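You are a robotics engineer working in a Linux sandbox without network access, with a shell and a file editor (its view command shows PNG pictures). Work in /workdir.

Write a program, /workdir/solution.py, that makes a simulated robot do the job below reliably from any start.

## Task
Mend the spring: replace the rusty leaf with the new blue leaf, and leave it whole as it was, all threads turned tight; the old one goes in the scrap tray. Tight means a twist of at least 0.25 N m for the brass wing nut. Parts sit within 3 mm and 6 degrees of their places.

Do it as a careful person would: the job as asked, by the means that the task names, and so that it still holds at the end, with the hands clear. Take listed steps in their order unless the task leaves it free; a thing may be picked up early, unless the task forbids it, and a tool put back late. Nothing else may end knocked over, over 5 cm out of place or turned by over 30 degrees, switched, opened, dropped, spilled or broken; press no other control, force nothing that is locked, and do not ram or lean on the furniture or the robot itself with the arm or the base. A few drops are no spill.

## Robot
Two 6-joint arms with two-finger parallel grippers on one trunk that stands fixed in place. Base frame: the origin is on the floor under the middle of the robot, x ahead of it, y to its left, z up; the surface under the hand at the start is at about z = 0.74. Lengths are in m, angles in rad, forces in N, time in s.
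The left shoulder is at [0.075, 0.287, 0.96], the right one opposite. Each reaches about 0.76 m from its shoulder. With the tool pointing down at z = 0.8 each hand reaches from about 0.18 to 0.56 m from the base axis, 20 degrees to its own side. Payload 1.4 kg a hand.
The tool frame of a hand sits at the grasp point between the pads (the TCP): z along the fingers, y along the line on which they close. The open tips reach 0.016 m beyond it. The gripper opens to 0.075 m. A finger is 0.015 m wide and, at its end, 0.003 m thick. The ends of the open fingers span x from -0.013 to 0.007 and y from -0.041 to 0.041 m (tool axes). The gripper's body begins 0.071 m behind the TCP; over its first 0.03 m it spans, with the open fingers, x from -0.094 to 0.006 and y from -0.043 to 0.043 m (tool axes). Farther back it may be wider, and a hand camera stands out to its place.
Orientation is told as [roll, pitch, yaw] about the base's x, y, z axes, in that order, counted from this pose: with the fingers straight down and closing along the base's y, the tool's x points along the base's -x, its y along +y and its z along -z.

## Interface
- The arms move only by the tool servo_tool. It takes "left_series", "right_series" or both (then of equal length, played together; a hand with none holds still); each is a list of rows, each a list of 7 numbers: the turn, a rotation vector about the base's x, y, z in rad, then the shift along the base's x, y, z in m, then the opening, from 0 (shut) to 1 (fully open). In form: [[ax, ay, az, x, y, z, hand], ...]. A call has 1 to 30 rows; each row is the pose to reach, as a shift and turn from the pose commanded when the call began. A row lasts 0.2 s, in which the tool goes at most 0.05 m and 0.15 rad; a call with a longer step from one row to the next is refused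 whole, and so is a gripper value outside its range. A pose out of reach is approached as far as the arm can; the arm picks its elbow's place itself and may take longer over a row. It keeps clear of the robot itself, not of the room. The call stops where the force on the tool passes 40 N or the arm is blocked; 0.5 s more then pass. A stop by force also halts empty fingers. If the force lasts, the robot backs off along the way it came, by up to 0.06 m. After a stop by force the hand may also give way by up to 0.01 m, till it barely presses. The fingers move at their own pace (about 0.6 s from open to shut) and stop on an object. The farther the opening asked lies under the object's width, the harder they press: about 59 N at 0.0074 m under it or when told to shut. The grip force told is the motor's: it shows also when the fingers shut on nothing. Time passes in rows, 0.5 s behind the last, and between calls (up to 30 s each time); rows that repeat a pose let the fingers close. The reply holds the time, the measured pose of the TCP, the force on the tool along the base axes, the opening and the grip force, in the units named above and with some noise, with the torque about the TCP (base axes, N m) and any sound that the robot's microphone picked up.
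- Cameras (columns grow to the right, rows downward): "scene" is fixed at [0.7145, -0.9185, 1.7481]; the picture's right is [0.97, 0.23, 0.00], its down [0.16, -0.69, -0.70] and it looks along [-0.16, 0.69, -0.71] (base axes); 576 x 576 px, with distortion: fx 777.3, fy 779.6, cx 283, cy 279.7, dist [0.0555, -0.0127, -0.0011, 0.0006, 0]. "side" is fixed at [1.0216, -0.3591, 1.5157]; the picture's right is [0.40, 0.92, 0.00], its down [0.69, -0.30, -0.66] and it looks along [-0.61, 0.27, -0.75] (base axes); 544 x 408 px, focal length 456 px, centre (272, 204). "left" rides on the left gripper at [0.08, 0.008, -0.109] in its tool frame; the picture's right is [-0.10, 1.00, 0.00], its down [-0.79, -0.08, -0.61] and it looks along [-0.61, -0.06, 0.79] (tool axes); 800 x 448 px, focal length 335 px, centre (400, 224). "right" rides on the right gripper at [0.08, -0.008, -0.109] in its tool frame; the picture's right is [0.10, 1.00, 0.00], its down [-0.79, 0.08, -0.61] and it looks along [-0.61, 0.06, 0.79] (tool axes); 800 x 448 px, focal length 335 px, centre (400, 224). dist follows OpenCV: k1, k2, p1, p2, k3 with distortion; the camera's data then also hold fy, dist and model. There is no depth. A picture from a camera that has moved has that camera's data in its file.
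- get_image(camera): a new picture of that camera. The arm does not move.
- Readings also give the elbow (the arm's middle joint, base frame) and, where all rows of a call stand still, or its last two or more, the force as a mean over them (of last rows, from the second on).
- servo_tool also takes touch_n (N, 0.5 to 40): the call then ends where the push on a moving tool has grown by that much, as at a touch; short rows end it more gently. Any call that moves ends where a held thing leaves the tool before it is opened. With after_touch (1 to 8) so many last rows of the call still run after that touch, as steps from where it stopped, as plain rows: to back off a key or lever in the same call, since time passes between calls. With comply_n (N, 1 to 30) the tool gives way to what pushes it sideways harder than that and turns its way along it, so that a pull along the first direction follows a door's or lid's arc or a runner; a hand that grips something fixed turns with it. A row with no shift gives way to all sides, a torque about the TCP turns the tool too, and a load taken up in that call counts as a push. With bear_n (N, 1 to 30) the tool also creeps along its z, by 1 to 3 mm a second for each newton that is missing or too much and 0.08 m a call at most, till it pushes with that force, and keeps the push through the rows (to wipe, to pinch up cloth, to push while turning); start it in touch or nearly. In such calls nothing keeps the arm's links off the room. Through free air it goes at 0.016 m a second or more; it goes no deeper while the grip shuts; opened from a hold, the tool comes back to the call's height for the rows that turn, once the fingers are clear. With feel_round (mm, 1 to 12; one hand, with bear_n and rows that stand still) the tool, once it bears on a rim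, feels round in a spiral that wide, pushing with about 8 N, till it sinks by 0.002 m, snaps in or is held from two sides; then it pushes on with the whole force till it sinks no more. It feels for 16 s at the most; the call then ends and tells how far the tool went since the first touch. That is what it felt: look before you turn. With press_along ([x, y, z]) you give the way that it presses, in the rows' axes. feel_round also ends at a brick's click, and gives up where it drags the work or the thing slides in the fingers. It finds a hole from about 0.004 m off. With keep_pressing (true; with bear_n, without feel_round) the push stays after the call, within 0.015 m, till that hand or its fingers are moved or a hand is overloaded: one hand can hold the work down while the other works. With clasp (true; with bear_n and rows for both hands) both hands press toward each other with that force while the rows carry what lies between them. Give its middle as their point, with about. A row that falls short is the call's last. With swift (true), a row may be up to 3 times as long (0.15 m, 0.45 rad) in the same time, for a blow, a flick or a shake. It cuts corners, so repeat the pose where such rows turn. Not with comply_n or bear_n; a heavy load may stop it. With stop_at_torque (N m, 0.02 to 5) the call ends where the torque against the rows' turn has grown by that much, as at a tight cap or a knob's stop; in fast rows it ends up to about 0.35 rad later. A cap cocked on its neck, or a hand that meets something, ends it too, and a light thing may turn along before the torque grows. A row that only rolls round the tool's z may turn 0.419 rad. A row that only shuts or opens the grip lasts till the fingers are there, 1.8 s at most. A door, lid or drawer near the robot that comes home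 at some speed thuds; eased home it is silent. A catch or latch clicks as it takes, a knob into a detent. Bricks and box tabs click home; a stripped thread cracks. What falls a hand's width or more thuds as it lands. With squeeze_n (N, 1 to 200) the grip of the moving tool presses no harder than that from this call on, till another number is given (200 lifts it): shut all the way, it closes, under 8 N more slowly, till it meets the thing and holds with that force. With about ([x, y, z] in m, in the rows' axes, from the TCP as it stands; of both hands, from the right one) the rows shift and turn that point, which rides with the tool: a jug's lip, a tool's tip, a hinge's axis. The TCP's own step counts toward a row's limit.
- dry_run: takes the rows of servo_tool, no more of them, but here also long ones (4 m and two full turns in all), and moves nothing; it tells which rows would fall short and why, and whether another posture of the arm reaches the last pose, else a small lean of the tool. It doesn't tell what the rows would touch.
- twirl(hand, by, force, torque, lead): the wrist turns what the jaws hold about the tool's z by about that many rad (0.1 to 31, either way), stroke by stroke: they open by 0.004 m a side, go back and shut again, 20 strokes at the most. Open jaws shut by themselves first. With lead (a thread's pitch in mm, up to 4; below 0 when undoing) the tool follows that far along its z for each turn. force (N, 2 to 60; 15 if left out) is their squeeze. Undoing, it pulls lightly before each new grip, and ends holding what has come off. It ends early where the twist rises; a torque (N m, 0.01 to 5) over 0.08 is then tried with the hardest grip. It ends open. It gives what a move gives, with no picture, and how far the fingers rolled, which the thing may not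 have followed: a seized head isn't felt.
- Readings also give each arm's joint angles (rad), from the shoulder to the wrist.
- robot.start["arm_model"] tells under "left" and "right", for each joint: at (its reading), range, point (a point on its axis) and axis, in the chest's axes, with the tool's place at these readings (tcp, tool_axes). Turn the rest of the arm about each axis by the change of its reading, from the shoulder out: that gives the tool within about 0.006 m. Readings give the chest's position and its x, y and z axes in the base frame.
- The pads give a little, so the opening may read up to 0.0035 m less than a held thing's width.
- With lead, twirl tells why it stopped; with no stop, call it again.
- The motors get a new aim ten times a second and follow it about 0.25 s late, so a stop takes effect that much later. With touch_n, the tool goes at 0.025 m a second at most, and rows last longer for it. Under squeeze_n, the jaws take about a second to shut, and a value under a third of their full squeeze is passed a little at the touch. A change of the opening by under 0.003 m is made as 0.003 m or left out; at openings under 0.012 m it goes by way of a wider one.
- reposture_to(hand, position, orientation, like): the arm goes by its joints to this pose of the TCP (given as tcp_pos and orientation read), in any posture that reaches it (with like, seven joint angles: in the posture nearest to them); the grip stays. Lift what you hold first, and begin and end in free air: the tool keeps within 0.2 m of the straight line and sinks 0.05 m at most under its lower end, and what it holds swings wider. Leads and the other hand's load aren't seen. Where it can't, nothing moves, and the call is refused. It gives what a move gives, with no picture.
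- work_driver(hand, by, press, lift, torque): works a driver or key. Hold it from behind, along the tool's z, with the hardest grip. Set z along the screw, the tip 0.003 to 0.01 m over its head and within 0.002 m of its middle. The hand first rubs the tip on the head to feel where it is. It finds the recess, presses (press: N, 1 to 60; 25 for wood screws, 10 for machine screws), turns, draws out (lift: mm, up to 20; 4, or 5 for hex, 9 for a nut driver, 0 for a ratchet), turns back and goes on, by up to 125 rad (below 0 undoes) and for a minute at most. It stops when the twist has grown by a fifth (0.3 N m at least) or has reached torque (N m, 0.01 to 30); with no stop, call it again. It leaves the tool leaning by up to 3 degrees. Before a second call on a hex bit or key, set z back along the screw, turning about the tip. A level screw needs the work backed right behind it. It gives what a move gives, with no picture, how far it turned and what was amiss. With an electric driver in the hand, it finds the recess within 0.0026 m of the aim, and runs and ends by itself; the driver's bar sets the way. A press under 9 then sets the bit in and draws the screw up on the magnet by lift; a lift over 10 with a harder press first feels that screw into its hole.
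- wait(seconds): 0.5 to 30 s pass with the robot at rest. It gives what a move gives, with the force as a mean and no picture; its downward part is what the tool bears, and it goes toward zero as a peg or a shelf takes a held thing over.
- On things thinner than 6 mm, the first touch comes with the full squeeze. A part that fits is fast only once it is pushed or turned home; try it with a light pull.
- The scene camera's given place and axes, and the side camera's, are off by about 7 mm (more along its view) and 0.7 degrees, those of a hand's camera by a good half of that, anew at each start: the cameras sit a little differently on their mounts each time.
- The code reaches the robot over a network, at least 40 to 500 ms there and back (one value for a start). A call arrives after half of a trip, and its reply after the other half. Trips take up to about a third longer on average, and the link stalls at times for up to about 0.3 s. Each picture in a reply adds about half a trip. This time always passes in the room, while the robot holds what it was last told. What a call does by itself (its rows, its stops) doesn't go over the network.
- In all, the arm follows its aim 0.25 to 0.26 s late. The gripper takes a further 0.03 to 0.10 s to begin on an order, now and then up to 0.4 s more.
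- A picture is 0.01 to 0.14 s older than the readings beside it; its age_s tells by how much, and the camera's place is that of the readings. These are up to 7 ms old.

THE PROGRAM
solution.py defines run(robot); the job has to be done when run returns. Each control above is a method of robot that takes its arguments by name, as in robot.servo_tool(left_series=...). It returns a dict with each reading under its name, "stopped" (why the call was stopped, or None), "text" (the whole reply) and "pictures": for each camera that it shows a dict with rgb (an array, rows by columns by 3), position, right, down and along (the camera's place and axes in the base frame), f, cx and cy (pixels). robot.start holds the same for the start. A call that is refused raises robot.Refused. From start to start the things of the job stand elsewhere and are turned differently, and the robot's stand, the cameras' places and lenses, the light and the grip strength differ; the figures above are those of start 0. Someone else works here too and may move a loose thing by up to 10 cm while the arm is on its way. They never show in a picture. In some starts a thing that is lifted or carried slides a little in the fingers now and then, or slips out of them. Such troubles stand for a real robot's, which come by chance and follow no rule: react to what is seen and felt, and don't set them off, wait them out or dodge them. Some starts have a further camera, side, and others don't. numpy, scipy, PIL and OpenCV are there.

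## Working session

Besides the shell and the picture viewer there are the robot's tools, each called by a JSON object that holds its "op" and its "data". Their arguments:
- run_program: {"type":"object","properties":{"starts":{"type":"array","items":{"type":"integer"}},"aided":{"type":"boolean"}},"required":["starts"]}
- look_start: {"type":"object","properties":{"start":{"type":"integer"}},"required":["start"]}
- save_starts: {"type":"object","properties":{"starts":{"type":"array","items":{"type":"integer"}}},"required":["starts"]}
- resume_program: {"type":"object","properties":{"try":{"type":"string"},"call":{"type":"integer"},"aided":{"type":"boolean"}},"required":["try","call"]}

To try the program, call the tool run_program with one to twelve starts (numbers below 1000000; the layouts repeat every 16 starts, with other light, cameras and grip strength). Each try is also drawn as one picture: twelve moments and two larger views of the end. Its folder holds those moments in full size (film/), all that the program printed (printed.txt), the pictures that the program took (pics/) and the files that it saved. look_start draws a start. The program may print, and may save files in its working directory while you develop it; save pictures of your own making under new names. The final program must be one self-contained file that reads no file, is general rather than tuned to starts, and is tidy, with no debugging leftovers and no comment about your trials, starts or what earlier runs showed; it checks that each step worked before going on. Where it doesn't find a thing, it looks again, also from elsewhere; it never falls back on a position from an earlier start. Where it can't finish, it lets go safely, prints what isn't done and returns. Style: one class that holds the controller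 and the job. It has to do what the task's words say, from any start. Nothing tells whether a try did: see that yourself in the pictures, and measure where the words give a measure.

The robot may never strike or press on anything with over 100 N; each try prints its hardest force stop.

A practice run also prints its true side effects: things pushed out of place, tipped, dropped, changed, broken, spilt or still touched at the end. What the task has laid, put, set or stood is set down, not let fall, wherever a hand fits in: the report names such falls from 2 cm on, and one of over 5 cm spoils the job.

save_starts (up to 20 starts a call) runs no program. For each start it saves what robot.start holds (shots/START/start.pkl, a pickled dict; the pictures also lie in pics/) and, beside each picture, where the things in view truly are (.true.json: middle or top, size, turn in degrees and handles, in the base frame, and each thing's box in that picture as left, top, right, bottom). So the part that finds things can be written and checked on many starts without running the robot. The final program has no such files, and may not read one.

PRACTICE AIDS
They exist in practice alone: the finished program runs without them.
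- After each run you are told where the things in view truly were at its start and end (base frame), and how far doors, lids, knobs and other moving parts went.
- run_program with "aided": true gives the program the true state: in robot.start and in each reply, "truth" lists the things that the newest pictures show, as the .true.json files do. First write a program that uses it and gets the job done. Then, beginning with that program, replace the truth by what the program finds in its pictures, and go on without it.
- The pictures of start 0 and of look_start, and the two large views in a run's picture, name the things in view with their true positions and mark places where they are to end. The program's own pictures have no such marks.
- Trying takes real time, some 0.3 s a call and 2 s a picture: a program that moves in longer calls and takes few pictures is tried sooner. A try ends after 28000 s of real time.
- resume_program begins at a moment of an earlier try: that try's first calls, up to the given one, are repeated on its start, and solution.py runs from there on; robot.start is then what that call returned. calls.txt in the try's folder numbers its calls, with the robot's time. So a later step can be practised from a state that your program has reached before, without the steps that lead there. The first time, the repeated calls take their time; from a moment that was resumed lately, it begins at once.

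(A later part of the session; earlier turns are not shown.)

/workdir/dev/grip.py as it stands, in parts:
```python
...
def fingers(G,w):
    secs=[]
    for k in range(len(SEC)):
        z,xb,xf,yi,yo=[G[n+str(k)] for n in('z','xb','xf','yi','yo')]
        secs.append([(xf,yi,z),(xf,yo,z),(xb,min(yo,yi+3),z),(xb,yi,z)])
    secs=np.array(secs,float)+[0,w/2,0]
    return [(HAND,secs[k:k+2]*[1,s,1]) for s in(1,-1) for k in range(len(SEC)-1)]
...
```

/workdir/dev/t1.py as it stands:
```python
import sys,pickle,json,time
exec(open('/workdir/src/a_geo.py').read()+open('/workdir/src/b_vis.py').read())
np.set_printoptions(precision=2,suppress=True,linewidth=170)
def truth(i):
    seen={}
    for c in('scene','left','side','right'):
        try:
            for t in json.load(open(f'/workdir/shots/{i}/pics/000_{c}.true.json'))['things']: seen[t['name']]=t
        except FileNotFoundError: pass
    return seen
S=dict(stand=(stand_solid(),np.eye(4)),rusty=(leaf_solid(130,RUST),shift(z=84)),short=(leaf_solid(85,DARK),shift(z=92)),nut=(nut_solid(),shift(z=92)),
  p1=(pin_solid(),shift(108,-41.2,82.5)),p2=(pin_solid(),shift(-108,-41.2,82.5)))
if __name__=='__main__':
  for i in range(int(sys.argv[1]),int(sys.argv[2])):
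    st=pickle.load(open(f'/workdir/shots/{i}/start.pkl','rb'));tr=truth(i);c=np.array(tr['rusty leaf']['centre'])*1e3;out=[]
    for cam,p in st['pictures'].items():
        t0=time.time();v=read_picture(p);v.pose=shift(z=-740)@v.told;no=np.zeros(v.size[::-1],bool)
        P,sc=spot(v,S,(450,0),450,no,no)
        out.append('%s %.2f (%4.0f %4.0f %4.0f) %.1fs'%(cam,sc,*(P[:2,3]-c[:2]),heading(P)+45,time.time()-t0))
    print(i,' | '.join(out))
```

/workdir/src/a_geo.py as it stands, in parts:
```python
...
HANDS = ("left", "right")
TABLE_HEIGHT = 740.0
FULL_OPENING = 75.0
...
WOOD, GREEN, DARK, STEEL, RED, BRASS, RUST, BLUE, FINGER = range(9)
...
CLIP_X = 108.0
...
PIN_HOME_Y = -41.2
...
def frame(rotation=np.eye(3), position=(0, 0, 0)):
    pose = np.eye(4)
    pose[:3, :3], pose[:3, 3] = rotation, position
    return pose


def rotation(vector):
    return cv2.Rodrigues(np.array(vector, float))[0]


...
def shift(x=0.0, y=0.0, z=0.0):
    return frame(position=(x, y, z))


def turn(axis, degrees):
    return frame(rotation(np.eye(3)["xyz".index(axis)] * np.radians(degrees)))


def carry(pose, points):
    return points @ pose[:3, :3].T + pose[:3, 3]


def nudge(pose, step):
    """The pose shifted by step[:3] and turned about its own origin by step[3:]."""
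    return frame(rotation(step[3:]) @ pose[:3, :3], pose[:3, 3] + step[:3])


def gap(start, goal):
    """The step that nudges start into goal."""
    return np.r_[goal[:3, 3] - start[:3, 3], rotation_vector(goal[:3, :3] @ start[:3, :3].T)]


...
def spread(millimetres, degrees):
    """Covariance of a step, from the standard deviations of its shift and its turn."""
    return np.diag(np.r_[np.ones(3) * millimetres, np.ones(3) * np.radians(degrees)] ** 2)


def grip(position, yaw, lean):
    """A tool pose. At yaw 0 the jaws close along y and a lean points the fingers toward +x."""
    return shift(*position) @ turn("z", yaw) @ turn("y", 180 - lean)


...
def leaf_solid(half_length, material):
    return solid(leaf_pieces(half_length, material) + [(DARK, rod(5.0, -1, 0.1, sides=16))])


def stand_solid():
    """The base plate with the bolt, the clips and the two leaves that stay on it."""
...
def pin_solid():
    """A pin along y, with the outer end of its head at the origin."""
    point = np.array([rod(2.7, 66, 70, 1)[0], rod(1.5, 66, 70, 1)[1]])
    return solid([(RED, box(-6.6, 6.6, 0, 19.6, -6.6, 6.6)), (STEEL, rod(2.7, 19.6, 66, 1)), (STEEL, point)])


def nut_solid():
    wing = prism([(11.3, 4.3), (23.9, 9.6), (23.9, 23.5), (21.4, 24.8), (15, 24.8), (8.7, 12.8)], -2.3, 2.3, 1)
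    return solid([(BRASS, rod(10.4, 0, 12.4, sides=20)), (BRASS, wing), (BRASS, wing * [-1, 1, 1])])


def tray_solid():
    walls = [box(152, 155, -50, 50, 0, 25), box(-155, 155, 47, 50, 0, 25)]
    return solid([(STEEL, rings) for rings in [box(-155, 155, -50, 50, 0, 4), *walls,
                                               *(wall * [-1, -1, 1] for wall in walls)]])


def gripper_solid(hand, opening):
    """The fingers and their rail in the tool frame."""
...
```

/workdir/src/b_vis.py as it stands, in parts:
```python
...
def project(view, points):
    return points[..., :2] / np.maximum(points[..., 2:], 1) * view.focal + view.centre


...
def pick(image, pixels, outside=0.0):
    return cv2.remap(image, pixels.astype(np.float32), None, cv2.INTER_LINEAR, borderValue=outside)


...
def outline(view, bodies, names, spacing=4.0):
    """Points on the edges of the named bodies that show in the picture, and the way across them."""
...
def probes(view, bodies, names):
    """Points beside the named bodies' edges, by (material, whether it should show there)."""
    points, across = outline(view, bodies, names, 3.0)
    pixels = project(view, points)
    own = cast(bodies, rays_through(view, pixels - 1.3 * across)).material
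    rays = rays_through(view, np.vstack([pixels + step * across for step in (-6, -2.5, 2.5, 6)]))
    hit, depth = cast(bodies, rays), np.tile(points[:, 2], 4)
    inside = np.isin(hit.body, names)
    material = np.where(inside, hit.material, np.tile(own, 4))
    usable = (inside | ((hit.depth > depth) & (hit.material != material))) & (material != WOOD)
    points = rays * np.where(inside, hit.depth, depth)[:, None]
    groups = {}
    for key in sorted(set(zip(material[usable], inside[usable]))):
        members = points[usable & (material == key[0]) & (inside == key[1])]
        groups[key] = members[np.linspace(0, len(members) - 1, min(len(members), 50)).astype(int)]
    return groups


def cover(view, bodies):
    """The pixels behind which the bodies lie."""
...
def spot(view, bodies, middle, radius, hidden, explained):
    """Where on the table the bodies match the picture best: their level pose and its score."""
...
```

```bash
cd /workdir/src && cat > c_kin.py <<'EOF'
# ---------------------------------------------------------------- arms

JOINT_FRICTION = np.array([3, 13, 11, 8, 5, 7]) * 0.8e-3


def reading_pose(reply, hand):
    axes = Rotation.from_euler("xyz", reply[hand + "_orientation"]).as_matrix() @ np.diag([-1, 1, -1])
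    return frame(axes, np.array(reply[hand + "_tcp_pos"]) * 1000)


def read_arm(start, hand):
    """An arm's joints in the base frame, and what the controller keeps about it."""
    model = {key: np.array(value) for key, value in start["arm_model"][hand].items()}
    real = norm(model["axis"], axis=1) > 0.5
    chest = frame(Rotation.from_matrix(np.array(start["chest axes"]).T).as_matrix(),
                  np.array(start["chest position"]) * 1000)
    axes = model["axis"][real] @ chest[:3, :3].T
    return SimpleNamespace(
        real=real, zero=model["at"][real], limits=model["range"][real].T,
        points=carry(chest, model["point"][real] * 1000), axes=axes / norm(axes, axis=1)[:, None],
        tool=chest @ frame(Rotation.from_matrix(model["tool_axes"].T).as_matrix(), model["tcp"] * 1000),
        joints=model["at"][real], lag=np.zeros(6), travel=0.0, opening=FULL_OPENING, held=None)


def forward(arm, joints):
    """The tool's pose as the motors tell it, its Jacobian, and the places of the joints."""
    pose, points, axes = np.eye(4), [], []
    for point, axis, angle in zip(arm.points, arm.axes, joints - arm.zero):
        points.append(carry(pose, point))
        axes.append(pose[:3, :3] @ axis)
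        swing = rotation(axis * angle)
        pose = pose @ frame(swing, point - swing @ point)
    pose, points, axes = pose @ arm.tool, np.array(points), np.array(axes)
    return pose, np.vstack([np.cross(axes, pose[:3, 3] - points).T, axes.T]), points


def inverse(arm, goal, joints):
    """The joint angles that come nearest to the goal, and by how much they miss it."""
    weights = np.array([1, 1, 1, 300, 300, 300])
    for _ in range(40):
        pose, jacobian, _ = forward(arm, joints)
        error, jacobian = weights * gap(pose, goal), weights[:, None] * jacobian
        step = np.linalg.solve(jacobian.T @ jacobian + 40 * np.eye(6), jacobian.T @ error)
        moved = np.clip(joints + step * 0.3 / max(0.3, np.abs(step).max()), *arm.limits)
        if np.abs(moved - joints).max() < 2e-5:
            break
        joints = moved
    return joints, norm(error)


def error_basis(pose, jacobian):
    """How a step of the stand, of each joint and of the tool on its wrist moves the tool."""
    stand = np.eye(6)
    stand[:3, 3:] = np.cross(np.eye(3), pose[:3, 3]).T
    return np.hstack([stand, jacobian, np.kron(np.eye(2), pose[:3, :3])])


def error_variances(node, others):
    """How much of each term of error_basis a posture shares with the others."""
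    same_arm = np.array([other.hand == node.hand for other in others])[:, None]
    same_load = np.array([other.held == node.held for other in others])[:, None]
    apart = norm(np.array([other.joints for other in others]) - node.joints, axis=1)[:, None]
    since = np.abs(np.array([other.travel for other in others]) - node.travel)[:, None]
    near, recent = np.exp(-0.5 * (apart / 0.8) ** 2), np.exp(-since / 1.0)
    joints = np.radians([1.5, 1, 1, 2, 2, 2]) ** 2 + np.radians([0.2, 0.3, 0.3, 0.5, 0.5, 0.5]) ** 2 * near
    joints = joints + np.radians([0.02, 0.15, 0.15, 0.2, 0.1, 0.1]) ** 2 * same_load
    tool = np.diag(spread(2.5, 0.7)) + np.diag(spread(1.5, 0.3)) * near + np.diag(spread(0.4, 0.15)) * recent
    stand = np.tile(np.diag(spread((25, 25, 8), (0.5, 0.5, 3))), (len(others), 1))
    return np.hstack([stand, joints * same_arm, tool * same_arm])


EOF
cat > d_ctl.py <<'EOF'
class SpringMender:
    """Steers the arms by what the cameras see, and does the job with them."""

    def __init__(self, robot):
        self.robot = robot
        self.arms = {hand: read_arm(robot.start, hand) for hand in HANDS}
        self.sightings = []
        self.base = np.eye(4)
        self.fixed_cameras = {}
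        self.parts = {"stand": self.part(stand_solid(), np.eye(4), 0),
                      "rusty leaf": self.part(leaf_solid(130, RUST), shift(z=84), 17.4),
                      "short leaf": self.part(leaf_solid(85, DARK), shift(z=92), 11.2),
                      "nut": self.part(nut_solid(), shift(z=92), 0),
                      "blue leaf": self.part(leaf_solid(130, BLUE), shift(z=84), 17.4, False),
                      "tray": self.part(tray_solid(), None, 0, False)}
        for name, x in (("left pin", -CLIP_X), ("right pin", CLIP_X)):
            self.parts[name] = self.part(pin_solid(), shift(x, PIN_HOME_Y, 82.5) @ turn("x", 1.8), 6.6)
        self.take_readings(robot.start)

    @staticmethod
    def part(shape, home, rest_height, fitted=True):
        """A thing of the job. Its pose counts from the tool while it is held, and is None while unknown."""
        return SimpleNamespace(shape=shape, home=home, rest_height=rest_height, fitted=fitted,
                               pose=home if fitted else None)

    # ------------------------------------------------------------ where the hands are

    def take_readings(self, reply):
        self.reply = reply
        for hand, arm in self.arms.items():
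            arm.width = reply[hand + "_grip_width"] * 1000
            self.set_joints(hand, reading_pose(reply, hand), np.array(reply[hand + "_joint angles"])[arm.real])

    def set_joints(self, hand, reading, near):
        arm = self.arms[hand]
        joints = inverse(arm, reading, near)[0]
        arm.travel += norm(joints - arm.joints)
        arm.joints = joints

    def node(self, hand, joints):
        """A posture of an arm, with the tool's pose as the motors tell it."""
        arm = self.arms[hand]
        pose, jacobian, _ = forward(arm, joints)
        pose = self.base @ pose
        return SimpleNamespace(hand=hand, joints=joints, held=arm.held, pose=pose,
                               travel=arm.travel + norm(joints - arm.joints),
                               basis=error_basis(pose, np.kron(np.eye(2), self.base[:3, :3]) @ jacobian))

    def shared_error(self, node, others):
        bases = np.array([other.basis for other in others])
        return np.einsum("af,nf,nbf->anb", node.basis, error_variances(node, others), bases).reshape(6, -1)

    def learn(self, node, true_pose, covariance):
        """Add a sighting to the Gaussian process that tells how far the motors' readings are off."""
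        node.error, node.noise = gap(node.pose, true_pose), covariance + spread(0.1, 0.03)
        self.sightings = self.sightings[:10] + self.sightings[10:][-110:] + [node]
        gram = np.vstack([self.shared_error(each, self.sightings) for each in self.sightings])
        for i, each in enumerate(self.sightings):
            gram[6 * i:6 * i + 6, 6 * i:6 * i + 6] += each.noise
        self.precision = inv(gram)
        weights = self.precision @ np.concatenate([each.error for each in self.sightings])
        self.terms = np.array([w @ each.basis for w, each in zip(weights.reshape(-1, 6), self.sightings)])

    def error(self, node):
        if not self.sightings:
            return np.zeros(6)
        return node.basis @ (error_variances(node, self.sightings) * self.terms).sum(0)

    def doubt(self, node):
        covariance = self.shared_error(node, [node])
        if self.sightings:
            shared = self.shared_error(node, self.sightings)
            covariance = covariance - shared @ self.precision @ shared.T
        return (covariance + covariance.T) / 2

    def tool(self, hand):
        node = self.node(hand, self.arms[hand].joints)
        return nudge(node.pose, self.error(node))

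    def joints_for(self, hand, goal, joints):
        """The joint angles that truly bring the tool to the goal, and by how much they miss it."""
        for _ in range(4):
            before = joints
            reading = inv(self.base) @ nudge(goal, -self.error(self.node(hand, joints)))
            joints, miss = inverse(self.arms[hand], reading, joints)
            if np.abs(joints - before).max() < 0.004:
                break
        return joints, miss

    # ------------------------------------------------------------ moving

    def servo(self, hand, rows, **options):
        self.take_readings(self.robot.servo_tool(**{hand + "_series": rows}, **options))
        return self.reply["stopped"]

    def drive(self, hand, *goals, stride=30.0, **options):
        """Go through the goals in straight lines, leading each joint by its friction. Tells any stop."""
        arm = self.arms[hand]
        pose, joints, lag = self.tool(hand), arm.joints, arm.lag
        commands = [joints + lag]
        for goal in goals:
            way = gap(pose, goal)
            count = int(max(norm(way[:3]) / stride, norm(way[3:]) / 0.13)) + 1
            for share in np.arange(1, count + 1) / count:
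                ahead = self.joints_for(hand, nudge(pose, way * share), joints)[0]
                joints, lag = ahead, np.clip(lag + 8 * (ahead - joints), -JOINT_FRICTION, JOINT_FRICTION)
                step = gap(forward(arm, commands[-1])[0], forward(arm, joints + lag)[0])
                pieces = int(max(norm(step[:3]) / 45, norm(step[3:]) / 0.142)) + 1
                commands += list(np.linspace(commands[-1], joints + lag, pieces + 1)[1:])
            pose = goal
        poses = [forward(arm, command)[0] for command in commands + commands[-1:]]
        stopped = None
        for first in range(0, len(poses) - 1, 30):
            steps = [gap(poses[first], pose) for pose in poses[first + 1:first + 31]]
            rows = [[*map(float, step[3:]), *map(float, step[:3] / 1000), arm.opening / FULL_OPENING] for step in steps]
            stopped = self.servo(hand, rows, **options)
            if stopped:
                break
        arm.lag = np.zeros(6) if stopped else np.clip(lag + joints - arm.joints, -JOINT_FRICTION, JOINT_FRICTION)
        return stopped

    def settle(self, hand, goal, tolerance=1.0, tries=8):
        """Correct the tool's pose until it is within the tolerance of the goal."""
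        for _ in range(tries):
            off = gap(self.tool(hand), goal)
            if norm(off[:3]) < tolerance and norm(off[3:]) < 0.012 * tolerance:
                return True
            if self.drive(hand, goal):
                break
        return False

    def set_opening(self, hand, opening):
        self.arms[hand].opening = float(opening)
        self.servo(hand, [[0.0] * 6 + [opening / FULL_OPENING]])
        return self.arms[hand].width

    # ------------------------------------------------------------ seeing

    def place_of(self, name):
        for hand, arm in self.arms.items():
            if arm.held == name:
                return self.tool(hand) @ self.parts[name].pose
        return self.parts[name].pose

    def bodies(self, view):
        """All that is known to stand before the camera, in its frame."""
        bodies = {name: (part.shape, inv(view.pose) @ self.place_of(name))
                  for name, part in self.parts.items() if part.pose is not None}
        if view.camera in HANDS:
            arm = self.arms[view.camera]
            bodies["gripper"] = (gripper_solid(view.camera, arm.width), inv(arm.mount))
        return bodies

    def calibrate_mount(self, hand, picture):
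        """Find how the camera sits on its hand from the outline of the open fingers."""
        arm, view = self.arms[hand], read_picture(picture)
        arm.told_mount = inv(forward(arm, arm.joints)[0]) @ view.told
        shape = gripper_solid(hand, arm.width)
        view.size = view.size - (0, 18)
        points, across = outline(view, {"gripper": (shape, inv(arm.told_mount))}, ["gripper"], 3.0)
        bright = np.maximum(np.clip((view.shade.mean(2) - 135) / 25, 0, 1), 1 - view.maps[DARK] * 3).clip(0, 1)
        best = np.zeros(3)
        for span, blur in ((12, 5), (3, 2), (1, 1)):
            grid = np.stack(np.meshgrid(*[np.linspace(-span, span, 13)] * 3), -1).reshape(-1, 3)
            offsets = best + grid * (0.8, 0.8, 1.5)
            image, pixels = cv2.GaussianBlur(bright, (0, 0), blur), project(view, points + offsets[:, None])
            contrast = pick(image, pixels + 1.5 * blur * across) - pick(image, pixels - 1.5 * blur * across)
            best = offsets[contrast.mean(1).argmax()]
        anchor = shift(*best)
        result = fit(view, {"gripper": (shape, anchor @ inv(arm.told_mount))}, ["gripper"], anchor, spread(3, 0.45))
        arm.mount = arm.told_mount @ inv(anchor @ nudge(np.eye(4), result.step))
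        return result.agreement > 0.4

    def look(self, camera, picture=None):
        """Take a picture, and measure the camera's pose by the spring wherever that shows in it."""
        view = read_picture(picture or self.robot.get_image(camera=camera)["pictures"][camera])
        view.camera = camera
        if camera in HANDS:
            arm = self.arms[camera]
            self.set_joints(camera, view.told @ inv(arm.told_mount), arm.joints)
            node, pivot = self.node(camera, arm.joints), self.tool(camera)
            view.pose, covariance = pivot @ arm.mount, 2 * self.doubt(node) + spread(1.5, 0.5)
        else:
            pivot, covariance = np.eye(4), spread((20, 20, 12), (0.8, 0.8, 2.5))
            view.pose = self.base @ view.told
        bodies, anchor = self.bodies(view), shift(*pivot[:3, 3])
        carried = [arm.held for arm in self.arms.values()]
        world = [name for name in bodies if name in self.parts and name not in carried]
        view.fit = fit(view, bodies, [name for name in world if self.parts[name].fitted],
                       inv(view.pose) @ anchor, covariance, world)
        view.sure = view.fit.agreement > 0.4 and len(view.fit.points) > 50
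        if view.sure:
            correction = anchor @ inv(nudge(np.eye(4), view.fit.step)) @ inv(anchor)
            view.pose = correction @ view.pose
            if camera in HANDS:
                self.learn(node, correction @ pivot, inv(view.fit.information + inv(covariance)))
                view.pose = self.tool(camera) @ arm.mount
        return view

    def measure(self, view, name, covariance):
        """Refine the pose of a part from a picture. Tells whether the part showed there."""
        bodies, part = self.bodies(view), self.parts[name]
        result = fit(view, bodies, [name], bodies[name][1], covariance)
        seen = result.agreement > 0.4 and result.score > 0.55
        if seen:
            part.pose = part.pose @ nudge(np.eye(4), result.step)
        return seen

    def find_loose(self, view, name, middle, radius):
        """Search the table round the middle for a part. Tells whether it was found."""
        part, before = self.parts[name], self.parts[name].pose
        others = {other: body for other, body in self.bodies(view).items() if other != name}
        hidden = cover(view, [others.pop("gripper")] if "gripper" in others else [])
        lying = shift(z=part.rest_height)
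        place, score = spot(view, {name: (part.shape, lying)}, middle, radius, hidden, cover(view, others.values()))
        part.pose = place @ lying
        if score > 0.2 and self.measure(view, name, spread((6, 6, 2), (1.5, 1.5, 4))):
            return True
        part.pose = before
        return False

    def find_stand(self, pictures):
        """Set the frame of the stand from the picture that shows the whole spring best."""
        whole = {name: (part.shape, part.pose) for name, part in self.parts.items() if part.fitted}
        found = []
        for camera, picture in pictures.items():
            view = read_picture(picture)
            view.pose, nothing = shift(z=-TABLE_HEIGHT) @ view.told, np.zeros(view.size[::-1], bool)
            place, score = spot(view, whole, (450, 0), 450, nothing, nothing)
            found.append((score * (0.75 if camera in HANDS else 1), place))
        score, place = max(found, key=lambda each: each[0])
        self.base = inv(shift(z=TABLE_HEIGHT) @ place)
        return score > 0.17

EOF
cat > ../dev/h.py <<'EOF'
"""dev harness: loads src, logs fits and moves"""
import sys,pickle,json,time,os,glob
sys.path.insert(0,'/workdir/dev')
SRC=''.join(open(f).read() for f in sorted(glob.glob('/workdir/src/*.py')))
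open('/tmp/all_src.py','w').write(SRC)
exec(compile(SRC,'/tmp/all_src.py','exec'))
np.set_printoptions(precision=2,suppress=True,linewidth=200)
def fmt(P):
    return '(%.1f %.1f %.1f | %s)'%(*P[:3,3],' '.join('%.1f'%a for a in Rotation.from_matrix(P[:3,:3]).as_euler('xyz',True)))
def fg(g): return '[%.1f %.1f %.1f | %.2f %.2f %.2f]'%(*g[:3],*np.degrees(g[3:]))
FITS=[];_fit=fit
def fit(view,bodies,names,anchor,cov,riders=()):
    t=time.time();r=_fit(view,bodies,names,anchor,cov,riders);FITS.append((view,names,r))
    print('    fit',getattr(view,'tag',''),names[0],'n',len(r.points),'score %.2f agree %.2f'%(r.score,r.agreement),fg(r.step),'%.1fs'%(time.time()-t))
    if hasattr(view,'tag'):
        if not hasattr(view,'ov'): view.ov=cv2.resize((255*(view.rgb[:,:,::-1]/255.)**.8).astype(np.uint8),None,fx=2,fy=2,interpolation=cv2.INTER_CUBIC)
        for q in project(view,r.points): cv2.circle(view.ov,tuple(int(v*16) for v in (q+.5)*2-.5),14,(0,255,255) if 'stand' in names else (255,0,255),-1,cv2.LINE_AA,4)
        cv2.imwrite('ov_%s.jpg'%view.tag,view.ov,[1,88])
    return r
_rp=read_picture;TAG=[None]
def read_picture(p):
    v=_rp(p)
    if TAG[0]: v.tag=TAG[0];TAG[0]=None
    return v
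class Spy:
    def __init__(s,r,n=0): s._r=r;s.start=r.start;s.Refused=getattr(r,'Refused',Exception);s.n=n;s.log=[]
    def __getattr__(s,name):
        f=getattr(s._r,name)
        def g(**k):
            s.n+=1;r=f(**k);s.log.append((s.n,name,k,{a:b for a,b in r.items() if a not in('pictures','arm_model')}));s.last=r;return r
        return g
class Dev(SpringMender):
    verbose=True
    def look(s,camera,picture=None):
        TAG[0]='%03d_%s'%(s.robot.n+(picture is None),camera);return super().look(camera,picture)
    def learn(s,node,true_pose,cov):
        if not hasattr(s,'allsight'): s.allsight=[]
        s.allsight.append(node);node.call=s.robot.n;super().learn(node,true_pose,cov)
    def measure(s,view,name,cov):
        r=super().measure(view,name,cov);print('    meas',name,r,fmt(s.place_of(name)),('in hand '+fmt(s.parts[name].pose)) if any(a.held==name for a in s.arms.values()) else '');return r
    def drive(s,hand,*goals,**k):
        r=super().drive(hand,*goals,**k)
        if s.verbose or r: print('  #%d t%.0f %s -> (%.0f %.0f %.0f) off'%(s.robot.n,s.reply['time'],hand[0],*goals[-1][:3,3]),fg(gap(goals[-1],s.tool(hand))),'F',(s.base[:3,:3]@s.reply[hand+'_force']).round(0),'M',(s.base[:3,:3]@s.reply[hand+'_moment']).round(2),'w %.1f'%s.arms[hand].width,r or '')
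        return r
    def set_opening(s,hand,o):
        w=super().set_opening(hand,o);print('  #%d open %s %.0f -> %.1f f %.0f'%(s.robot.n,hand,o,w,s.reply[hand+'_grasp_force']));return w
    def checkpoint(s,name):
        print('== checkpoint',name,'call',s.robot.n)
        pickle.dump((s.robot.n,{k:v for k,v in s.__dict__.items() if k!='robot'}),open('cp_%s.pkl'%name,'wb'))
    @classmethod
    def restore(cls,robot,path):
        n,d=pickle.load(open(path,'rb'));s=cls.__new__(cls);s.__dict__.update(d);s.robot=Spy(robot,n);return s
    def dump(s): pickle.dump((s.robot.log,getattr(s,'allsight',[]),s.base,s.arms),open('log.pkl','wb'))
EOF
cat > ../dev/t2.py <<'EOF'
from h import *
import t1,io,contextlib
os.makedirs('/tmp/t2',exist_ok=True);os.chdir('/tmp/t2')
G,mounts=pickle.load(open('/workdir/dev/G.pkl','rb'))
for i in range(int(sys.argv[1]),int(sys.argv[2])):
    st=pickle.load(open(f'/workdir/shots/{i}/start.pkl','rb'));tr=t1.truth(i);W=shift(*np.array(tr['rusty leaf']['centre'][:2])*1e3,740)@turn('z',-45)
    s=Dev(Spy(SimpleNamespace(start=st),i));P=st['pictures'];o=[]
    with contextlib.redirect_stdout(io.StringIO()):
        for k,h in enumerate(HANDS):
            s.calibrate_mount(h,P[h]);m=mounts[2*i+k];old=inv(nudge(np.eye(4),m[1]*[1,1,1,.01,.01,.01])@inv(m[0]))
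            d=inv(s.arms[h].mount)[:3,3]-inv(old)[:3,3];o.append('%.2f %.1f'%(FITS[-1][2].agreement,norm(d)))
        s.find_stand(P)
        for c in('scene','side','left','right'):
            v=s.look(c,P[c]);o.append('| %s %d %.2f %.2f'%(c,len(v.fit.points),v.fit.score,v.fit.agreement))
            for n,tn in(('blue leaf','blue leaf'),('tray','scrap tray')):
                s.parts[n].pose=None
                if s.find_loose(v,n,(0,-50),400):
                    d=s.parts[n].pose[:2,3]-carry(inv(W),np.array(tr[tn]['centre'])*1e3)[:2];o.append('%s(%.2f %.2f:%.0f %.0f)'%(n[0],FITS[-1][2].score,FITS[-1][2].agreement,*d))
                s.parts[n].pose=None
    print(i,' '.join(o))
EOF
cd ../dev; export OMP_NUM_THREADS=1 OPENBLAS_NUM_THREADS=1; python3 t2.py 0 12 > /tmp/o1 2>&1 & python3 t2.py 12 24 > /tmp/o2 2>&1; wait; cat /tmp/o1 /tmp/o2
```

```text
Traceback (most recent call last):
  File "/workdir/dev/t2.py", line 10, in <module>
    s.calibrate_mount(h,P[h]);m=mounts[2*i+k];old=inv(nudge(np.eye(4),m[1]*[1,1,1,.01,.01,.01])@inv(m[0]))
    ~~~~~~~~~~~~~~~~~^^^^^^^^
  File "/tmp/all_src.py", line 694, in calibrate_mount
    result = fit(view, {"gripper": (shape, anchor @ inv(arm.told_mount))}, ["gripper"], anchor, spread(3, 0.45))
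  File "/workdir/dev/h.py", line 13, in fit
    t=time.time();r=_fit(view,bodies,names,anchor,cov,riders);FITS.append((view,names,r))
                    ~~~~^^^^^^^^^^^^^^^^^^^^^^^^^^^^^^^^^^^^^
  File "/tmp/all_src.py", line 391, in fit
    result.step, result.score = search(view, groups, anchor, covariance, hidden)
                                ~~~~~~^^^^^^^^^^^^^^^^^^^^^^^^^^^^^^^^^^^^^^^^^^
  File "/tmp/all_src.py", line 357, in search
    maps = {material: np.where(hidden, 0.3, view.maps[material]).astype(np.float32) for material, _ in local}
                                            ~~~~~~~~~^^^^^^^^^^
IndexError: index 8 is out of bounds for axis 0 with size 8
Traceback (most recent call last):
  File "/workdir/dev/t2.py", line 10, in <module>
    s.calibrate_mount(h,P[h]);m=mounts[2*i+k];old=inv(nudge(np.eye(4),m[1]*[1,1,1,.01,.01,.01])@inv(m[0]))
    ~~~~~~~~~~~~~~~~~^^^^^^^^
  File "/tmp/all_src.py", line 694, in calibrate_mount
    result = fit(view, {"gripper": (shape, anchor @ inv(arm.told_mount))}, ["gripper"], anchor, spread(3, 0.45))
  File "/workdir/dev/h.py", line 13, in fit
    t=time.time();r=_fit(view,bodies,names,anchor,cov,riders);FITS.append((view,names,r))
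                    ~~~~^^^^^^^^^^^^^^^^^^^^^^^^^^^^^^^^^^^^^
  File "/tmp/all_src.py", line 391, in fit
    result.step, result.score = search(view, groups, anchor, covariance, hidden)
                                ~~~~~~^^^^^^^^^^^^^^^^^^^^^^^^^^^^^^^^^^^^^^^^^^
  File "/tmp/all_src.py", line 357, in search
    maps = {material: np.where(hidden, 0.3, view.maps[material]).astype(np.float32) for material, _ in local}
                                            ~~~~~~~~~^^^^^^^^^^
IndexError: index 8 is out of bounds for axis 0 with size 8
```

```bash
cd /workdir/src && python3 - <<'EOF'
s=open('b_vis.py').read()
s=s.replace("& (material != WOOD)\n    points = rays","& ~np.isin(material, (WOOD, FINGER))\n    points = rays")
open('b_vis.py','w').write(s)
EOF
cd ../dev; export OMP_NUM_THREADS=1 OPENBLAS_NUM_THREADS=1; python3 t2.py 0 12 > /tmp/o1 2>&1 & python3 t2.py 12 24 > /tmp/o2 2>&1; wait; cat /tmp/o1 /tmp/o2
```

```text
0 0.81 0.0 0.83 0.0 | scene 592 0.83 0.79 b(0.89 0.64:38 -5) t(0.96 0.55:-6 2) | side 599 0.81 0.78 b(0.96 0.87:-0 0) t(0.96 0.78:-6 -7) | left 609 0.80 0.86 b(0.93 0.92:-0 -0) t(0.92 0.87:21 2) | right 810 0.87 0.90 b(0.75 0.88:-0 -1) t(0.69 0.76:-456 477)
1 0.78 0.0 0.74 0.0 | scene 659 0.83 0.78 b(0.98 0.89:-1 0) t(0.92 0.48:-7 -12) | side 439 0.66 0.55 b(0.79 0.46:81 11) t(0.95 0.73:-0 5) | left 749 0.82 0.83 b(0.99 0.95:4 -0) t(0.96 0.78:25 2) | right 800 0.85 0.79 b(0.79 0.85:-1 -0) t(0.91 0.63:12 13)
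2 0.82 0.0 0.81 0.0 | scene 335 0.75 0.75 b(0.97 0.90:0 -3) t(0.93 0.66:-16 4) | side 572 0.82 0.77 b(0.98 0.96:2 1) t(0.96 0.75:-12 -2) | left 771 0.81 0.82 b(0.92 0.85:1 -1) t(0.96 0.76:23 -1) | right 753 0.80 0.87 b(0.75 0.86:-1 1) t(0.92 0.72:3 2)
3 0.83 0.0 0.74 0.1 | scene 714 0.81 0.73 b(0.99 0.96:-2 -1) t(0.94 0.64:20 -3) | side 212 0.71 0.79 b(0.86 0.67:-37 3) t(0.75 0.59:5 -0) | left 832 0.87 0.80 t(0.95 0.83:12 2) | right 305 0.85 0.76
4 0.83 0.0 0.81 0.1 | scene 690 0.82 0.79 b(0.96 0.89:0 1) t(0.96 0.75:-6 4) | side 657 0.81 0.79 b(0.97 0.95:1 0) t(0.95 0.63:-4 -9) | left 674 0.82 0.83 b(0.89 0.96:1 1) t(0.96 0.77:25 1) | right 798 0.88 0.87 b(0.73 0.61:-8 -137) t(0.93 0.66:7 3)
5 0.82 0.0 0.79 0.0 | scene 472 0.77 0.73 b(0.88 0.79:2 -0) t(0.93 0.80:-7 1) | side 589 0.82 0.74 b(0.81 0.76:1 -1) t(0.94 0.68:-5 -0) | left 808 0.84 0.90 b(0.75 0.87:-1 1) t(0.93 0.85:12 1) | right 856 0.88 0.88 b(0.90 0.71:-17 -123) t(0.95 0.77:2 1)
6 0.83 0.0 0.79 0.0 | scene 758 0.85 0.85 b(0.95 0.88:-1 -1) t(0.91 0.78:-5 5) | side 334 0.76 0.81 b(0.98 0.79:4 -3) t(0.95 0.70:-14 2) | left 595 0.82 0.82 b(0.88 0.96:-1 -1) t(0.94 0.77:27 0) | right 782 0.85 0.90 b(0.74 0.90:-1 -0) t(0.93 0.72:6 -1)
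7 0.82 0.0 0.79 0.0 | scene 537 0.80 0.77 b(0.97 0.97:2 -1) t(0.93 0.82:-0 4) | side 436 0.82 0.74 b(0.92 0.61:3 6) | left 880 0.81 0.72 b(0.90 0.87:-0 0) t(0.92 0.53:33 -12) | right 745 0.87 0.85 b(0.82 0.90:0 -1) t(0.93 0.67:13 12)
8 0.83 0.3 0.85 0.0 | scene 579 0.81 0.73 b(0.98 0.96:2 0) t(0.97 0.70:-4 6) | side 409 0.82 0.79 b(0.97 0.95:2 0) t(0.95 0.61:-8 3) | left 895 0.83 0.85 b(0.98 0.85:2 -3) t(0.95 0.76:25 -3) | right 892 0.89 0.91 b(0.89 0.71:1 3) t(0.93 0.67:11 9)
9 0.78 0.1 0.81 0.0 | scene 816 0.84 0.77 b(0.97 0.88:2 -1) t(0.98 0.87:-4 2) | side 315 0.77 0.80 b(0.97 0.99:3 -1) t(0.96 0.81:-8 -0) | left 851 0.82 0.56 b(0.77 0.61:-1 -2) t(0.94 0.58:26 -11) | right 801 0.82 0.87 b(0.69 0.69:22 1) t(0.91 0.65:6 3)
10 0.84 0.2 0.74 0.1 | scene 747 0.84 0.73 t(0.98 0.80:-1 5) | side 671 0.82 0.79 b(0.88 0.55:50 6) t(0.88 0.43:3 1) | left 953 0.83 0.82 b(0.72 0.49:1 -3) t(0.80 0.53:-319 482) | right 809 0.86 0.83 b(0.74 0.82:-0 -1) t(0.93 0.65:5 -0)
11 0.77 0.0 0.79 0.2 | scene 544 0.82 0.79 | side 661 0.82 0.80 b(0.98 0.88:2 1) t(0.95 0.61:-4 -7) | left 797 0.84 0.81 t(0.96 0.70:10 1) | right 209 0.74 0.46
12 0.80 0.1 0.70 0.1 | scene 707 0.80 0.78 t(0.93 0.60:-1 8) | side 343 0.67 0.71 t(0.97 0.63:-2 1) | left 742 0.84 0.82 b(0.92 0.79:0 1) t(0.96 0.82:24 2) | right 766 0.87 0.92 b(0.76 0.96:-0 1) t(0.93 0.72:7 4)
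13 0.80 0.1 0.81 0.0 | scene 621 0.82 0.78 b(0.99 0.96:3 0) t(0.94 0.71:-19 1) | side 255 0.70 0.76 b(0.97 0.99:10 -1) t(0.97 0.87:3 -1) | left 893 0.83 0.81 b(0.74 0.86:4 -4) | right 793 0.78 0.87 b(0.75 0.88:-1 -0)
14 0.76 0.0 0.83 0.0 | scene 594 0.86 0.77 b(0.89 0.72:44 -17) | side 330 0.79 0.82 b(0.88 0.72:54 -20) t(0.95 0.75:-9 2) | left 937 0.83 0.75 b(0.77 0.74:6 -4) t(0.93 0.58:22 -13) | right 879 0.88 0.88 b(0.75 0.65:-0 1) t(0.92 0.69:11 9)
15 0.80 0.0 0.78 0.1 | scene 698 0.84 0.79 b(1.00 0.88:1 -1) t(0.96 0.72:-4 4) | side 320 0.75 0.83 b(0.98 0.98:2 -1) t(0.97 0.82:-3 -0) | left 915 0.85 0.82 b(0.79 0.86:1 -1) t(0.92 0.45:12 -15) | right 701 0.82 0.75 b(0.79 0.72:-1 -1) t(0.92 0.60:8 1)
16 0.81 0.1 0.81 0.0 | scene 689 0.83 0.78 b(0.97 0.97:2 -0) t(0.96 0.71:-11 1) | side 329 0.78 0.83 b(0.98 0.91:6 -2) t(0.97 0.77:-2 -0) | left 927 0.84 0.78 b(0.77 0.76:1 -2) | right 801 0.85 0.86 b(0.74 0.82:-1 0) t(0.92 0.73:8 0)
17 0.79 0.0 0.73 0.0 | scene 692 0.84 0.80 b(0.94 0.73:-0 0) t(0.92 0.51:-4 10) | side 312 0.75 0.80 b(0.96 0.86:4 -2) t(0.95 0.80:-2 2) | left 811 0.87 0.87 b(0.99 0.95:5 -1) t(0.95 0.79:24 2) | right 779 0.83 0.73 b(0.78 0.90:0 -2) t(0.93 0.72:8 3)
18 0.80 0.0 0.80 0.0 | scene 624 0.81 0.71 b(0.86 0.70:56 8) t(0.95 0.58:-8 3) | side 636 0.71 0.70 b(0.98 0.82:-0 1) t(0.75 0.47:-3 4) | left 769 0.83 0.88 b(0.95 0.97:1 -1) t(0.97 0.78:17 -1) | right 782 0.79 0.85 b(0.76 0.88:-1 1) t(0.93 0.73:4 2)
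19 0.81 0.0 0.79 0.1 | scene 572 0.83 0.78 b(0.99 0.96:4 -0) t(0.98 0.81:-3 -3) | side 357 0.67 0.71 b(0.96 0.86:1 0) t(0.72 0.53:3 8) | left 947 0.89 0.77 t(0.77 0.54:-155 359) | right 306 0.85 0.77 t(0.85 0.67:-162 20)
20 0.79 0.0 0.81 0.0 | scene 691 0.82 0.77 b(0.97 0.94:0 1) t(0.98 0.76:-5 4) | side 369 0.75 0.79 b(0.75 0.65:4 33) t(0.98 0.79:-5 2) | left 812 0.85 0.82 b(0.89 0.98:-0 -0) t(0.95 0.73:21 3) | right 799 0.87 0.84 b(0.75 0.58:-8 -137) t(0.92 0.55:10 9)
21 0.83 0.0 0.80 0.0 | scene 711 0.87 0.79 b(0.93 0.84:-0 1) t(0.94 0.65:-5 1) | side 317 0.77 0.80 b(0.97 0.95:2 -1) t(0.95 0.76:-1 2) | left 760 0.81 0.85 b(0.76 0.90:0 1) t(0.93 0.82:19 1) | right 873 0.88 0.89 b(0.91 0.88:-16 -120) t(0.95 0.86:3 2)
22 0.84 0.0 0.76 0.0 | scene 629 0.85 0.75 b(0.83 0.75:8 1) t(0.94 0.62:-3 1) | side 312 0.79 0.87 b(0.79 0.61:30 5) t(0.95 0.72:-9 2) | left 660 0.84 0.85 b(0.93 0.93:-1 -1) t(0.72 0.47:-199 266) | right 734 0.84 0.89 b(0.73 0.87:-2 4) t(0.93 0.69:6 2)
23 0.80 0.1 0.80 0.1 | scene 694 0.88 0.86 b(0.96 0.92:1 0) t(0.91 0.60:-5 5) | side 370 0.79 0.81 b(0.94 0.88:2 0) t(0.96 0.69:-15 3) | left 799 0.86 0.85 b(0.75 0.92:0 0) t(0.70 0.72:-441 460) | right 792 0.86 0.88 b(0.82 0.88:1 -0) t(0.92 0.69:6 1)
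```

```bash
cd /workdir && cat > dev/x1.py <<'EOF'
from h import *
def run(robot):
    s=Dev(Spy(robot));P=robot.start['pictures']
    try:
        for h in HANDS: s.calibrate_mount(h,P[h])
        s.find_stand(P)
        for h in HANDS: s.look(h,P[h])
        s.drive('right',s.base@shift(z=0)@grip((300,-380,980),0,0))
        h='left';pin=s.parts['left pin']
        G=grip((0,2,12),90,25)
        s.arms[h].opening=32
        s.drive(h,shift(0,-20,70)@pin.pose@G);v=s.look(h);s.measure(v,'left pin',spread(2,4))
        s.drive(h,shift(0,-5,25)@pin.pose@G);v=s.look(h);s.measure(v,'left pin',spread(1,3))
        s.drive(h,pin.pose@G,stride=8);s.settle(h,pin.pose@G,.7);v=s.look(h);s.measure(v,'left pin',spread(1,3))
        s.settle(h,pin.pose@G,.7)
        s.checkpoint('pin0')
        s.set_opening(h,0);v=s.look(h);s.measure(v,'left pin',spread(1,3))
        pin.fitted=False;pin.pose=inv(s.tool(h))@pin.pose;s.arms[h].held='left pin'
        T0=s.tool(h)
        for d in(10,30,65): s.drive(h,shift(0,-d,0)@T0,stride=8)
        v=s.look(h);s.measure(v,'left pin',spread(1.5,4))
        s.checkpoint('pin1')
        # insertion test
        goal=lambda y:shift(-108,y,PIN_HOLE_Z)@inv(pin.pose)
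        s.drive(h,goal(-96),stride=8);s.settle(h,goal(-96),.5);v=s.look(h);s.measure(v,'left pin',spread(1,2));s.settle(h,goal(-96),.5)
        v=s.look(h);s.measure(v,'left pin',spread(1,2))
        for y in(-85,-65,-55,-42):
            s.drive(h,goal(y),stride=4);v=s.look(h);s.measure(v,'left pin',spread(1,2))
        s.drive(h,goal(-106),stride=8)
        put=shift(-30,-150,7)@inv(pin.pose)
        s.drive(h,shift(z=70)@put,shift(z=20)@put);v=s.look(h);s.measure(v,'left pin',spread(1,2));put=shift(-30,-150,7)@inv(pin.pose)
        s.drive(h,shift(z=-1)@put,stride=5);v=s.look(h)
        s.set_opening(h,32);pin.pose=s.place_of('left pin');s.arms[h].held=None
        s.drive(h,shift(z=50)@put);v=s.look(h);s.measure(v,'left pin',spread(3,4))
        s.checkpoint('pin2')
    finally: s.dump()
EOF
cat > dev/use.sh <<'EOF'
printf "import sys\nsys.path.insert(0,'/workdir/dev')\nfrom $1 import run\n" > /workdir/solution.py
EOF
sh dev/use.sh x1
```

```text
(no output)
```

{"op": "run_program", "data": {"starts": [0], "aided": true}}

```text
start 0: the program ran to its end; ended at 78 s after 59 calls; force stops 0; side effects: none; picture: runs/005_start0/film.png
truly, at the start (base frame, m): long black leaf middle [0.47, 0.046, 0.804], turned -45.0 degrees; blue leaf middle [0.281, 0.096, 0.749], turned -50.0 degrees; short black leaf middle [0.47, 0.046, 0.826], turned -45.0 degrees; red clip pin middle [0.389, 0.118, 0.824], turned -45.0 degrees; red clip pin middle [0.542, -0.035, 0.824], turned -45.0 degrees; brass wing nut middle [0.47, 0.046, 0.844], turned -45.0 degrees; rusty leaf middle [0.47, 0.046, 0.815], turned -45.0 degrees; scrap top [0.566, -0.24, 0.744], turned -45.0 degrees; scrap tray middle [0.566, -0.24, 0.752], turned -45.0 degrees
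truly, at the end (base frame, m): long black leaf middle [0.47, 0.046, 0.804], turned -45.0 degrees; blue leaf middle [0.281, 0.096, 0.749], turned -50.0 degrees; short black leaf middle [0.47, 0.046, 0.826], turned -45.0 degrees; red clip pin middle [0.37, -0.012, 0.747], turned -45.0 degrees; red clip pin middle [0.542, -0.035, 0.824], turned -45.0 degrees; brass wing nut middle [0.47, 0.046, 0.844], turned -45.0 degrees; rusty leaf middle [0.47, 0.046, 0.815], turned -45.0 degrees; scrap top [0.566, -0.24, 0.744], turned -45.0 degrees; scrap tray middle [0.566, -0.24, 0.752], turned -45.0 degrees
left left pin n 45 score 0.92 agree 1.00 [-0.0 0.0 0.0 | -0.63 -0.23 -0.34] 0.0s
    meas left pin True (-107.5 -86.0 83.9 | -0.6 -0.0 -0.3) in hand (4.5 0.1 12.6 | 144.3 -1.2 -89.6)
  #46 t61 l -> (-108 -69 97) off [-0.2 0.2 -0.6 | -0.10 -0.17 -0.33] F [ 2. -1. -1.] M [-0.03  0.02  0.02] w 12.7 
    fit 047_left stand n 1704 score 0.86 agree 0.71 [0.4 -0.1 -0.1 | -0.13 0.04 -0.04] 0.5s
    fit 047_left left pin n 40 score 0.94 agree 0.97 [0.0 -0.2 0.1 | -0.14 -0.40 -0.16] 0.0s
    meas left pin True (-108.0 -64.6 83.2 | -0.1 -0.5 -0.5) in hand (4.6 0.0 12.5 | 144.2 -0.8 -89.7)
  #48 t64 l -> (-108 -59 97) off [-0.5 -2.0 0.8 | -0.49 0.16 -0.29] F [ 0. -0. -2.] M [-0.03  0.    0.03] w 12.7 
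    fit 049_left stand n 1725 score 0.86 agree 0.70 [-0.5 0.4 -0.0 | -0.04 0.11 0.11] 0.5s
    fit 049_left left pin n 39 score 0.95 agree 0.97 [-0.0 -0.1 0.1 | 0.09 0.09 0.52] 0.0s
    meas left pin True (-108.1 -57.0 84.7 | -0.3 0.2 0.1) in hand (4.6 0.1 12.4 | 144.3 -1.2 -90.0)
  #50 t66 l -> (-108 -45 97) off [-1.0 -0.5 0.7 | -0.44 0.16 -0.02] F [ 3. -2. -2.] M [-0.06  0.03  0.03] w 12.7 
    fit 051_left stand n 1783 score 0.86 agree 0.70 [-0.4 0.3 0.4 | -0.03 -0.02 0.01] 0.5s
    fit 051_left left pin n 39 score 0.96 agree 0.97 [-0.0 -0.1 0.0 | -0.25 0.19 0.47] 0.0s
    meas left pin True (-108.7 -42.8 84.4 | -0.7 0.4 0.3) in hand (4.6 0.1 12.3 | 144.0 -1.6 -90.3)
  #52 t70 l -> (-108 -109 97) off [0.8 1.0 5.4 | -0.27 -0.54 0.43] F [-2.  2.  1.] M [-0.11 -0.01  0.  ] w 12.7 
  #53 t72 l -> (-30 -153 40) off [-2.2 0.0 0.2 | 0.53 -0.13 0.17] F [0. 0. 1.] M [-0.02  0.04 -0.03] w 12.7 
    fit 054_left stand n 1036 score 0.84 agree 0.71 [1.0 -1.6 0.6 | -0.03 -0.15 -0.05] 0.4s
    fit 054_left left pin n 57 score 0.94 agree 0.91 [0.0 0.4 -0.3 | 1.01 -0.05 -0.90] 0.0s
    meas left pin True (-33.1 -147.7 25.9 | 1.6 0.0 -0.7) in hand (4.5 0.1 12.8 | 145.0 -1.1 -89.6)
  #55 t75 l -> (-30 -154 19) off [0.9 2.0 2.1 | 0.94 0.05 -0.16] F [-3.  1.  2.] M [ 0.05  0.05 -0.01] w 12.7 
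    fit 056_left stand n 1043 score 0.83 agree 0.67 [0.5 1.3 -0.4 | 0.14 -0.06 0.22] 0.3s
  #57 open left 32 -> 31.7 f 0
  #58 t78 l -> (-30 -154 70) off [-1.1 2.1 -1.5 | 0.05 0.66 0.01] F [ 2. -1. -2.] M [ 0.04 -0.01 -0.04] w 31.7 
    fit 059_left stand n 1135 score 0.86 agree 0.76 [0.3 2.6 2.0 | 0.00 -0.08 0.22] 0.4s
    fit 059_left left pin n 128 score 0.94 agree 0.88 [-3.3 -3.3 4.4 | -2.79 -1.21 -0.02] 0.1s
    meas left pin True (-30.0 -153.0 12.6 | -2.0 -1.9 -0.2) 
== checkpoint pin2 call 59
```

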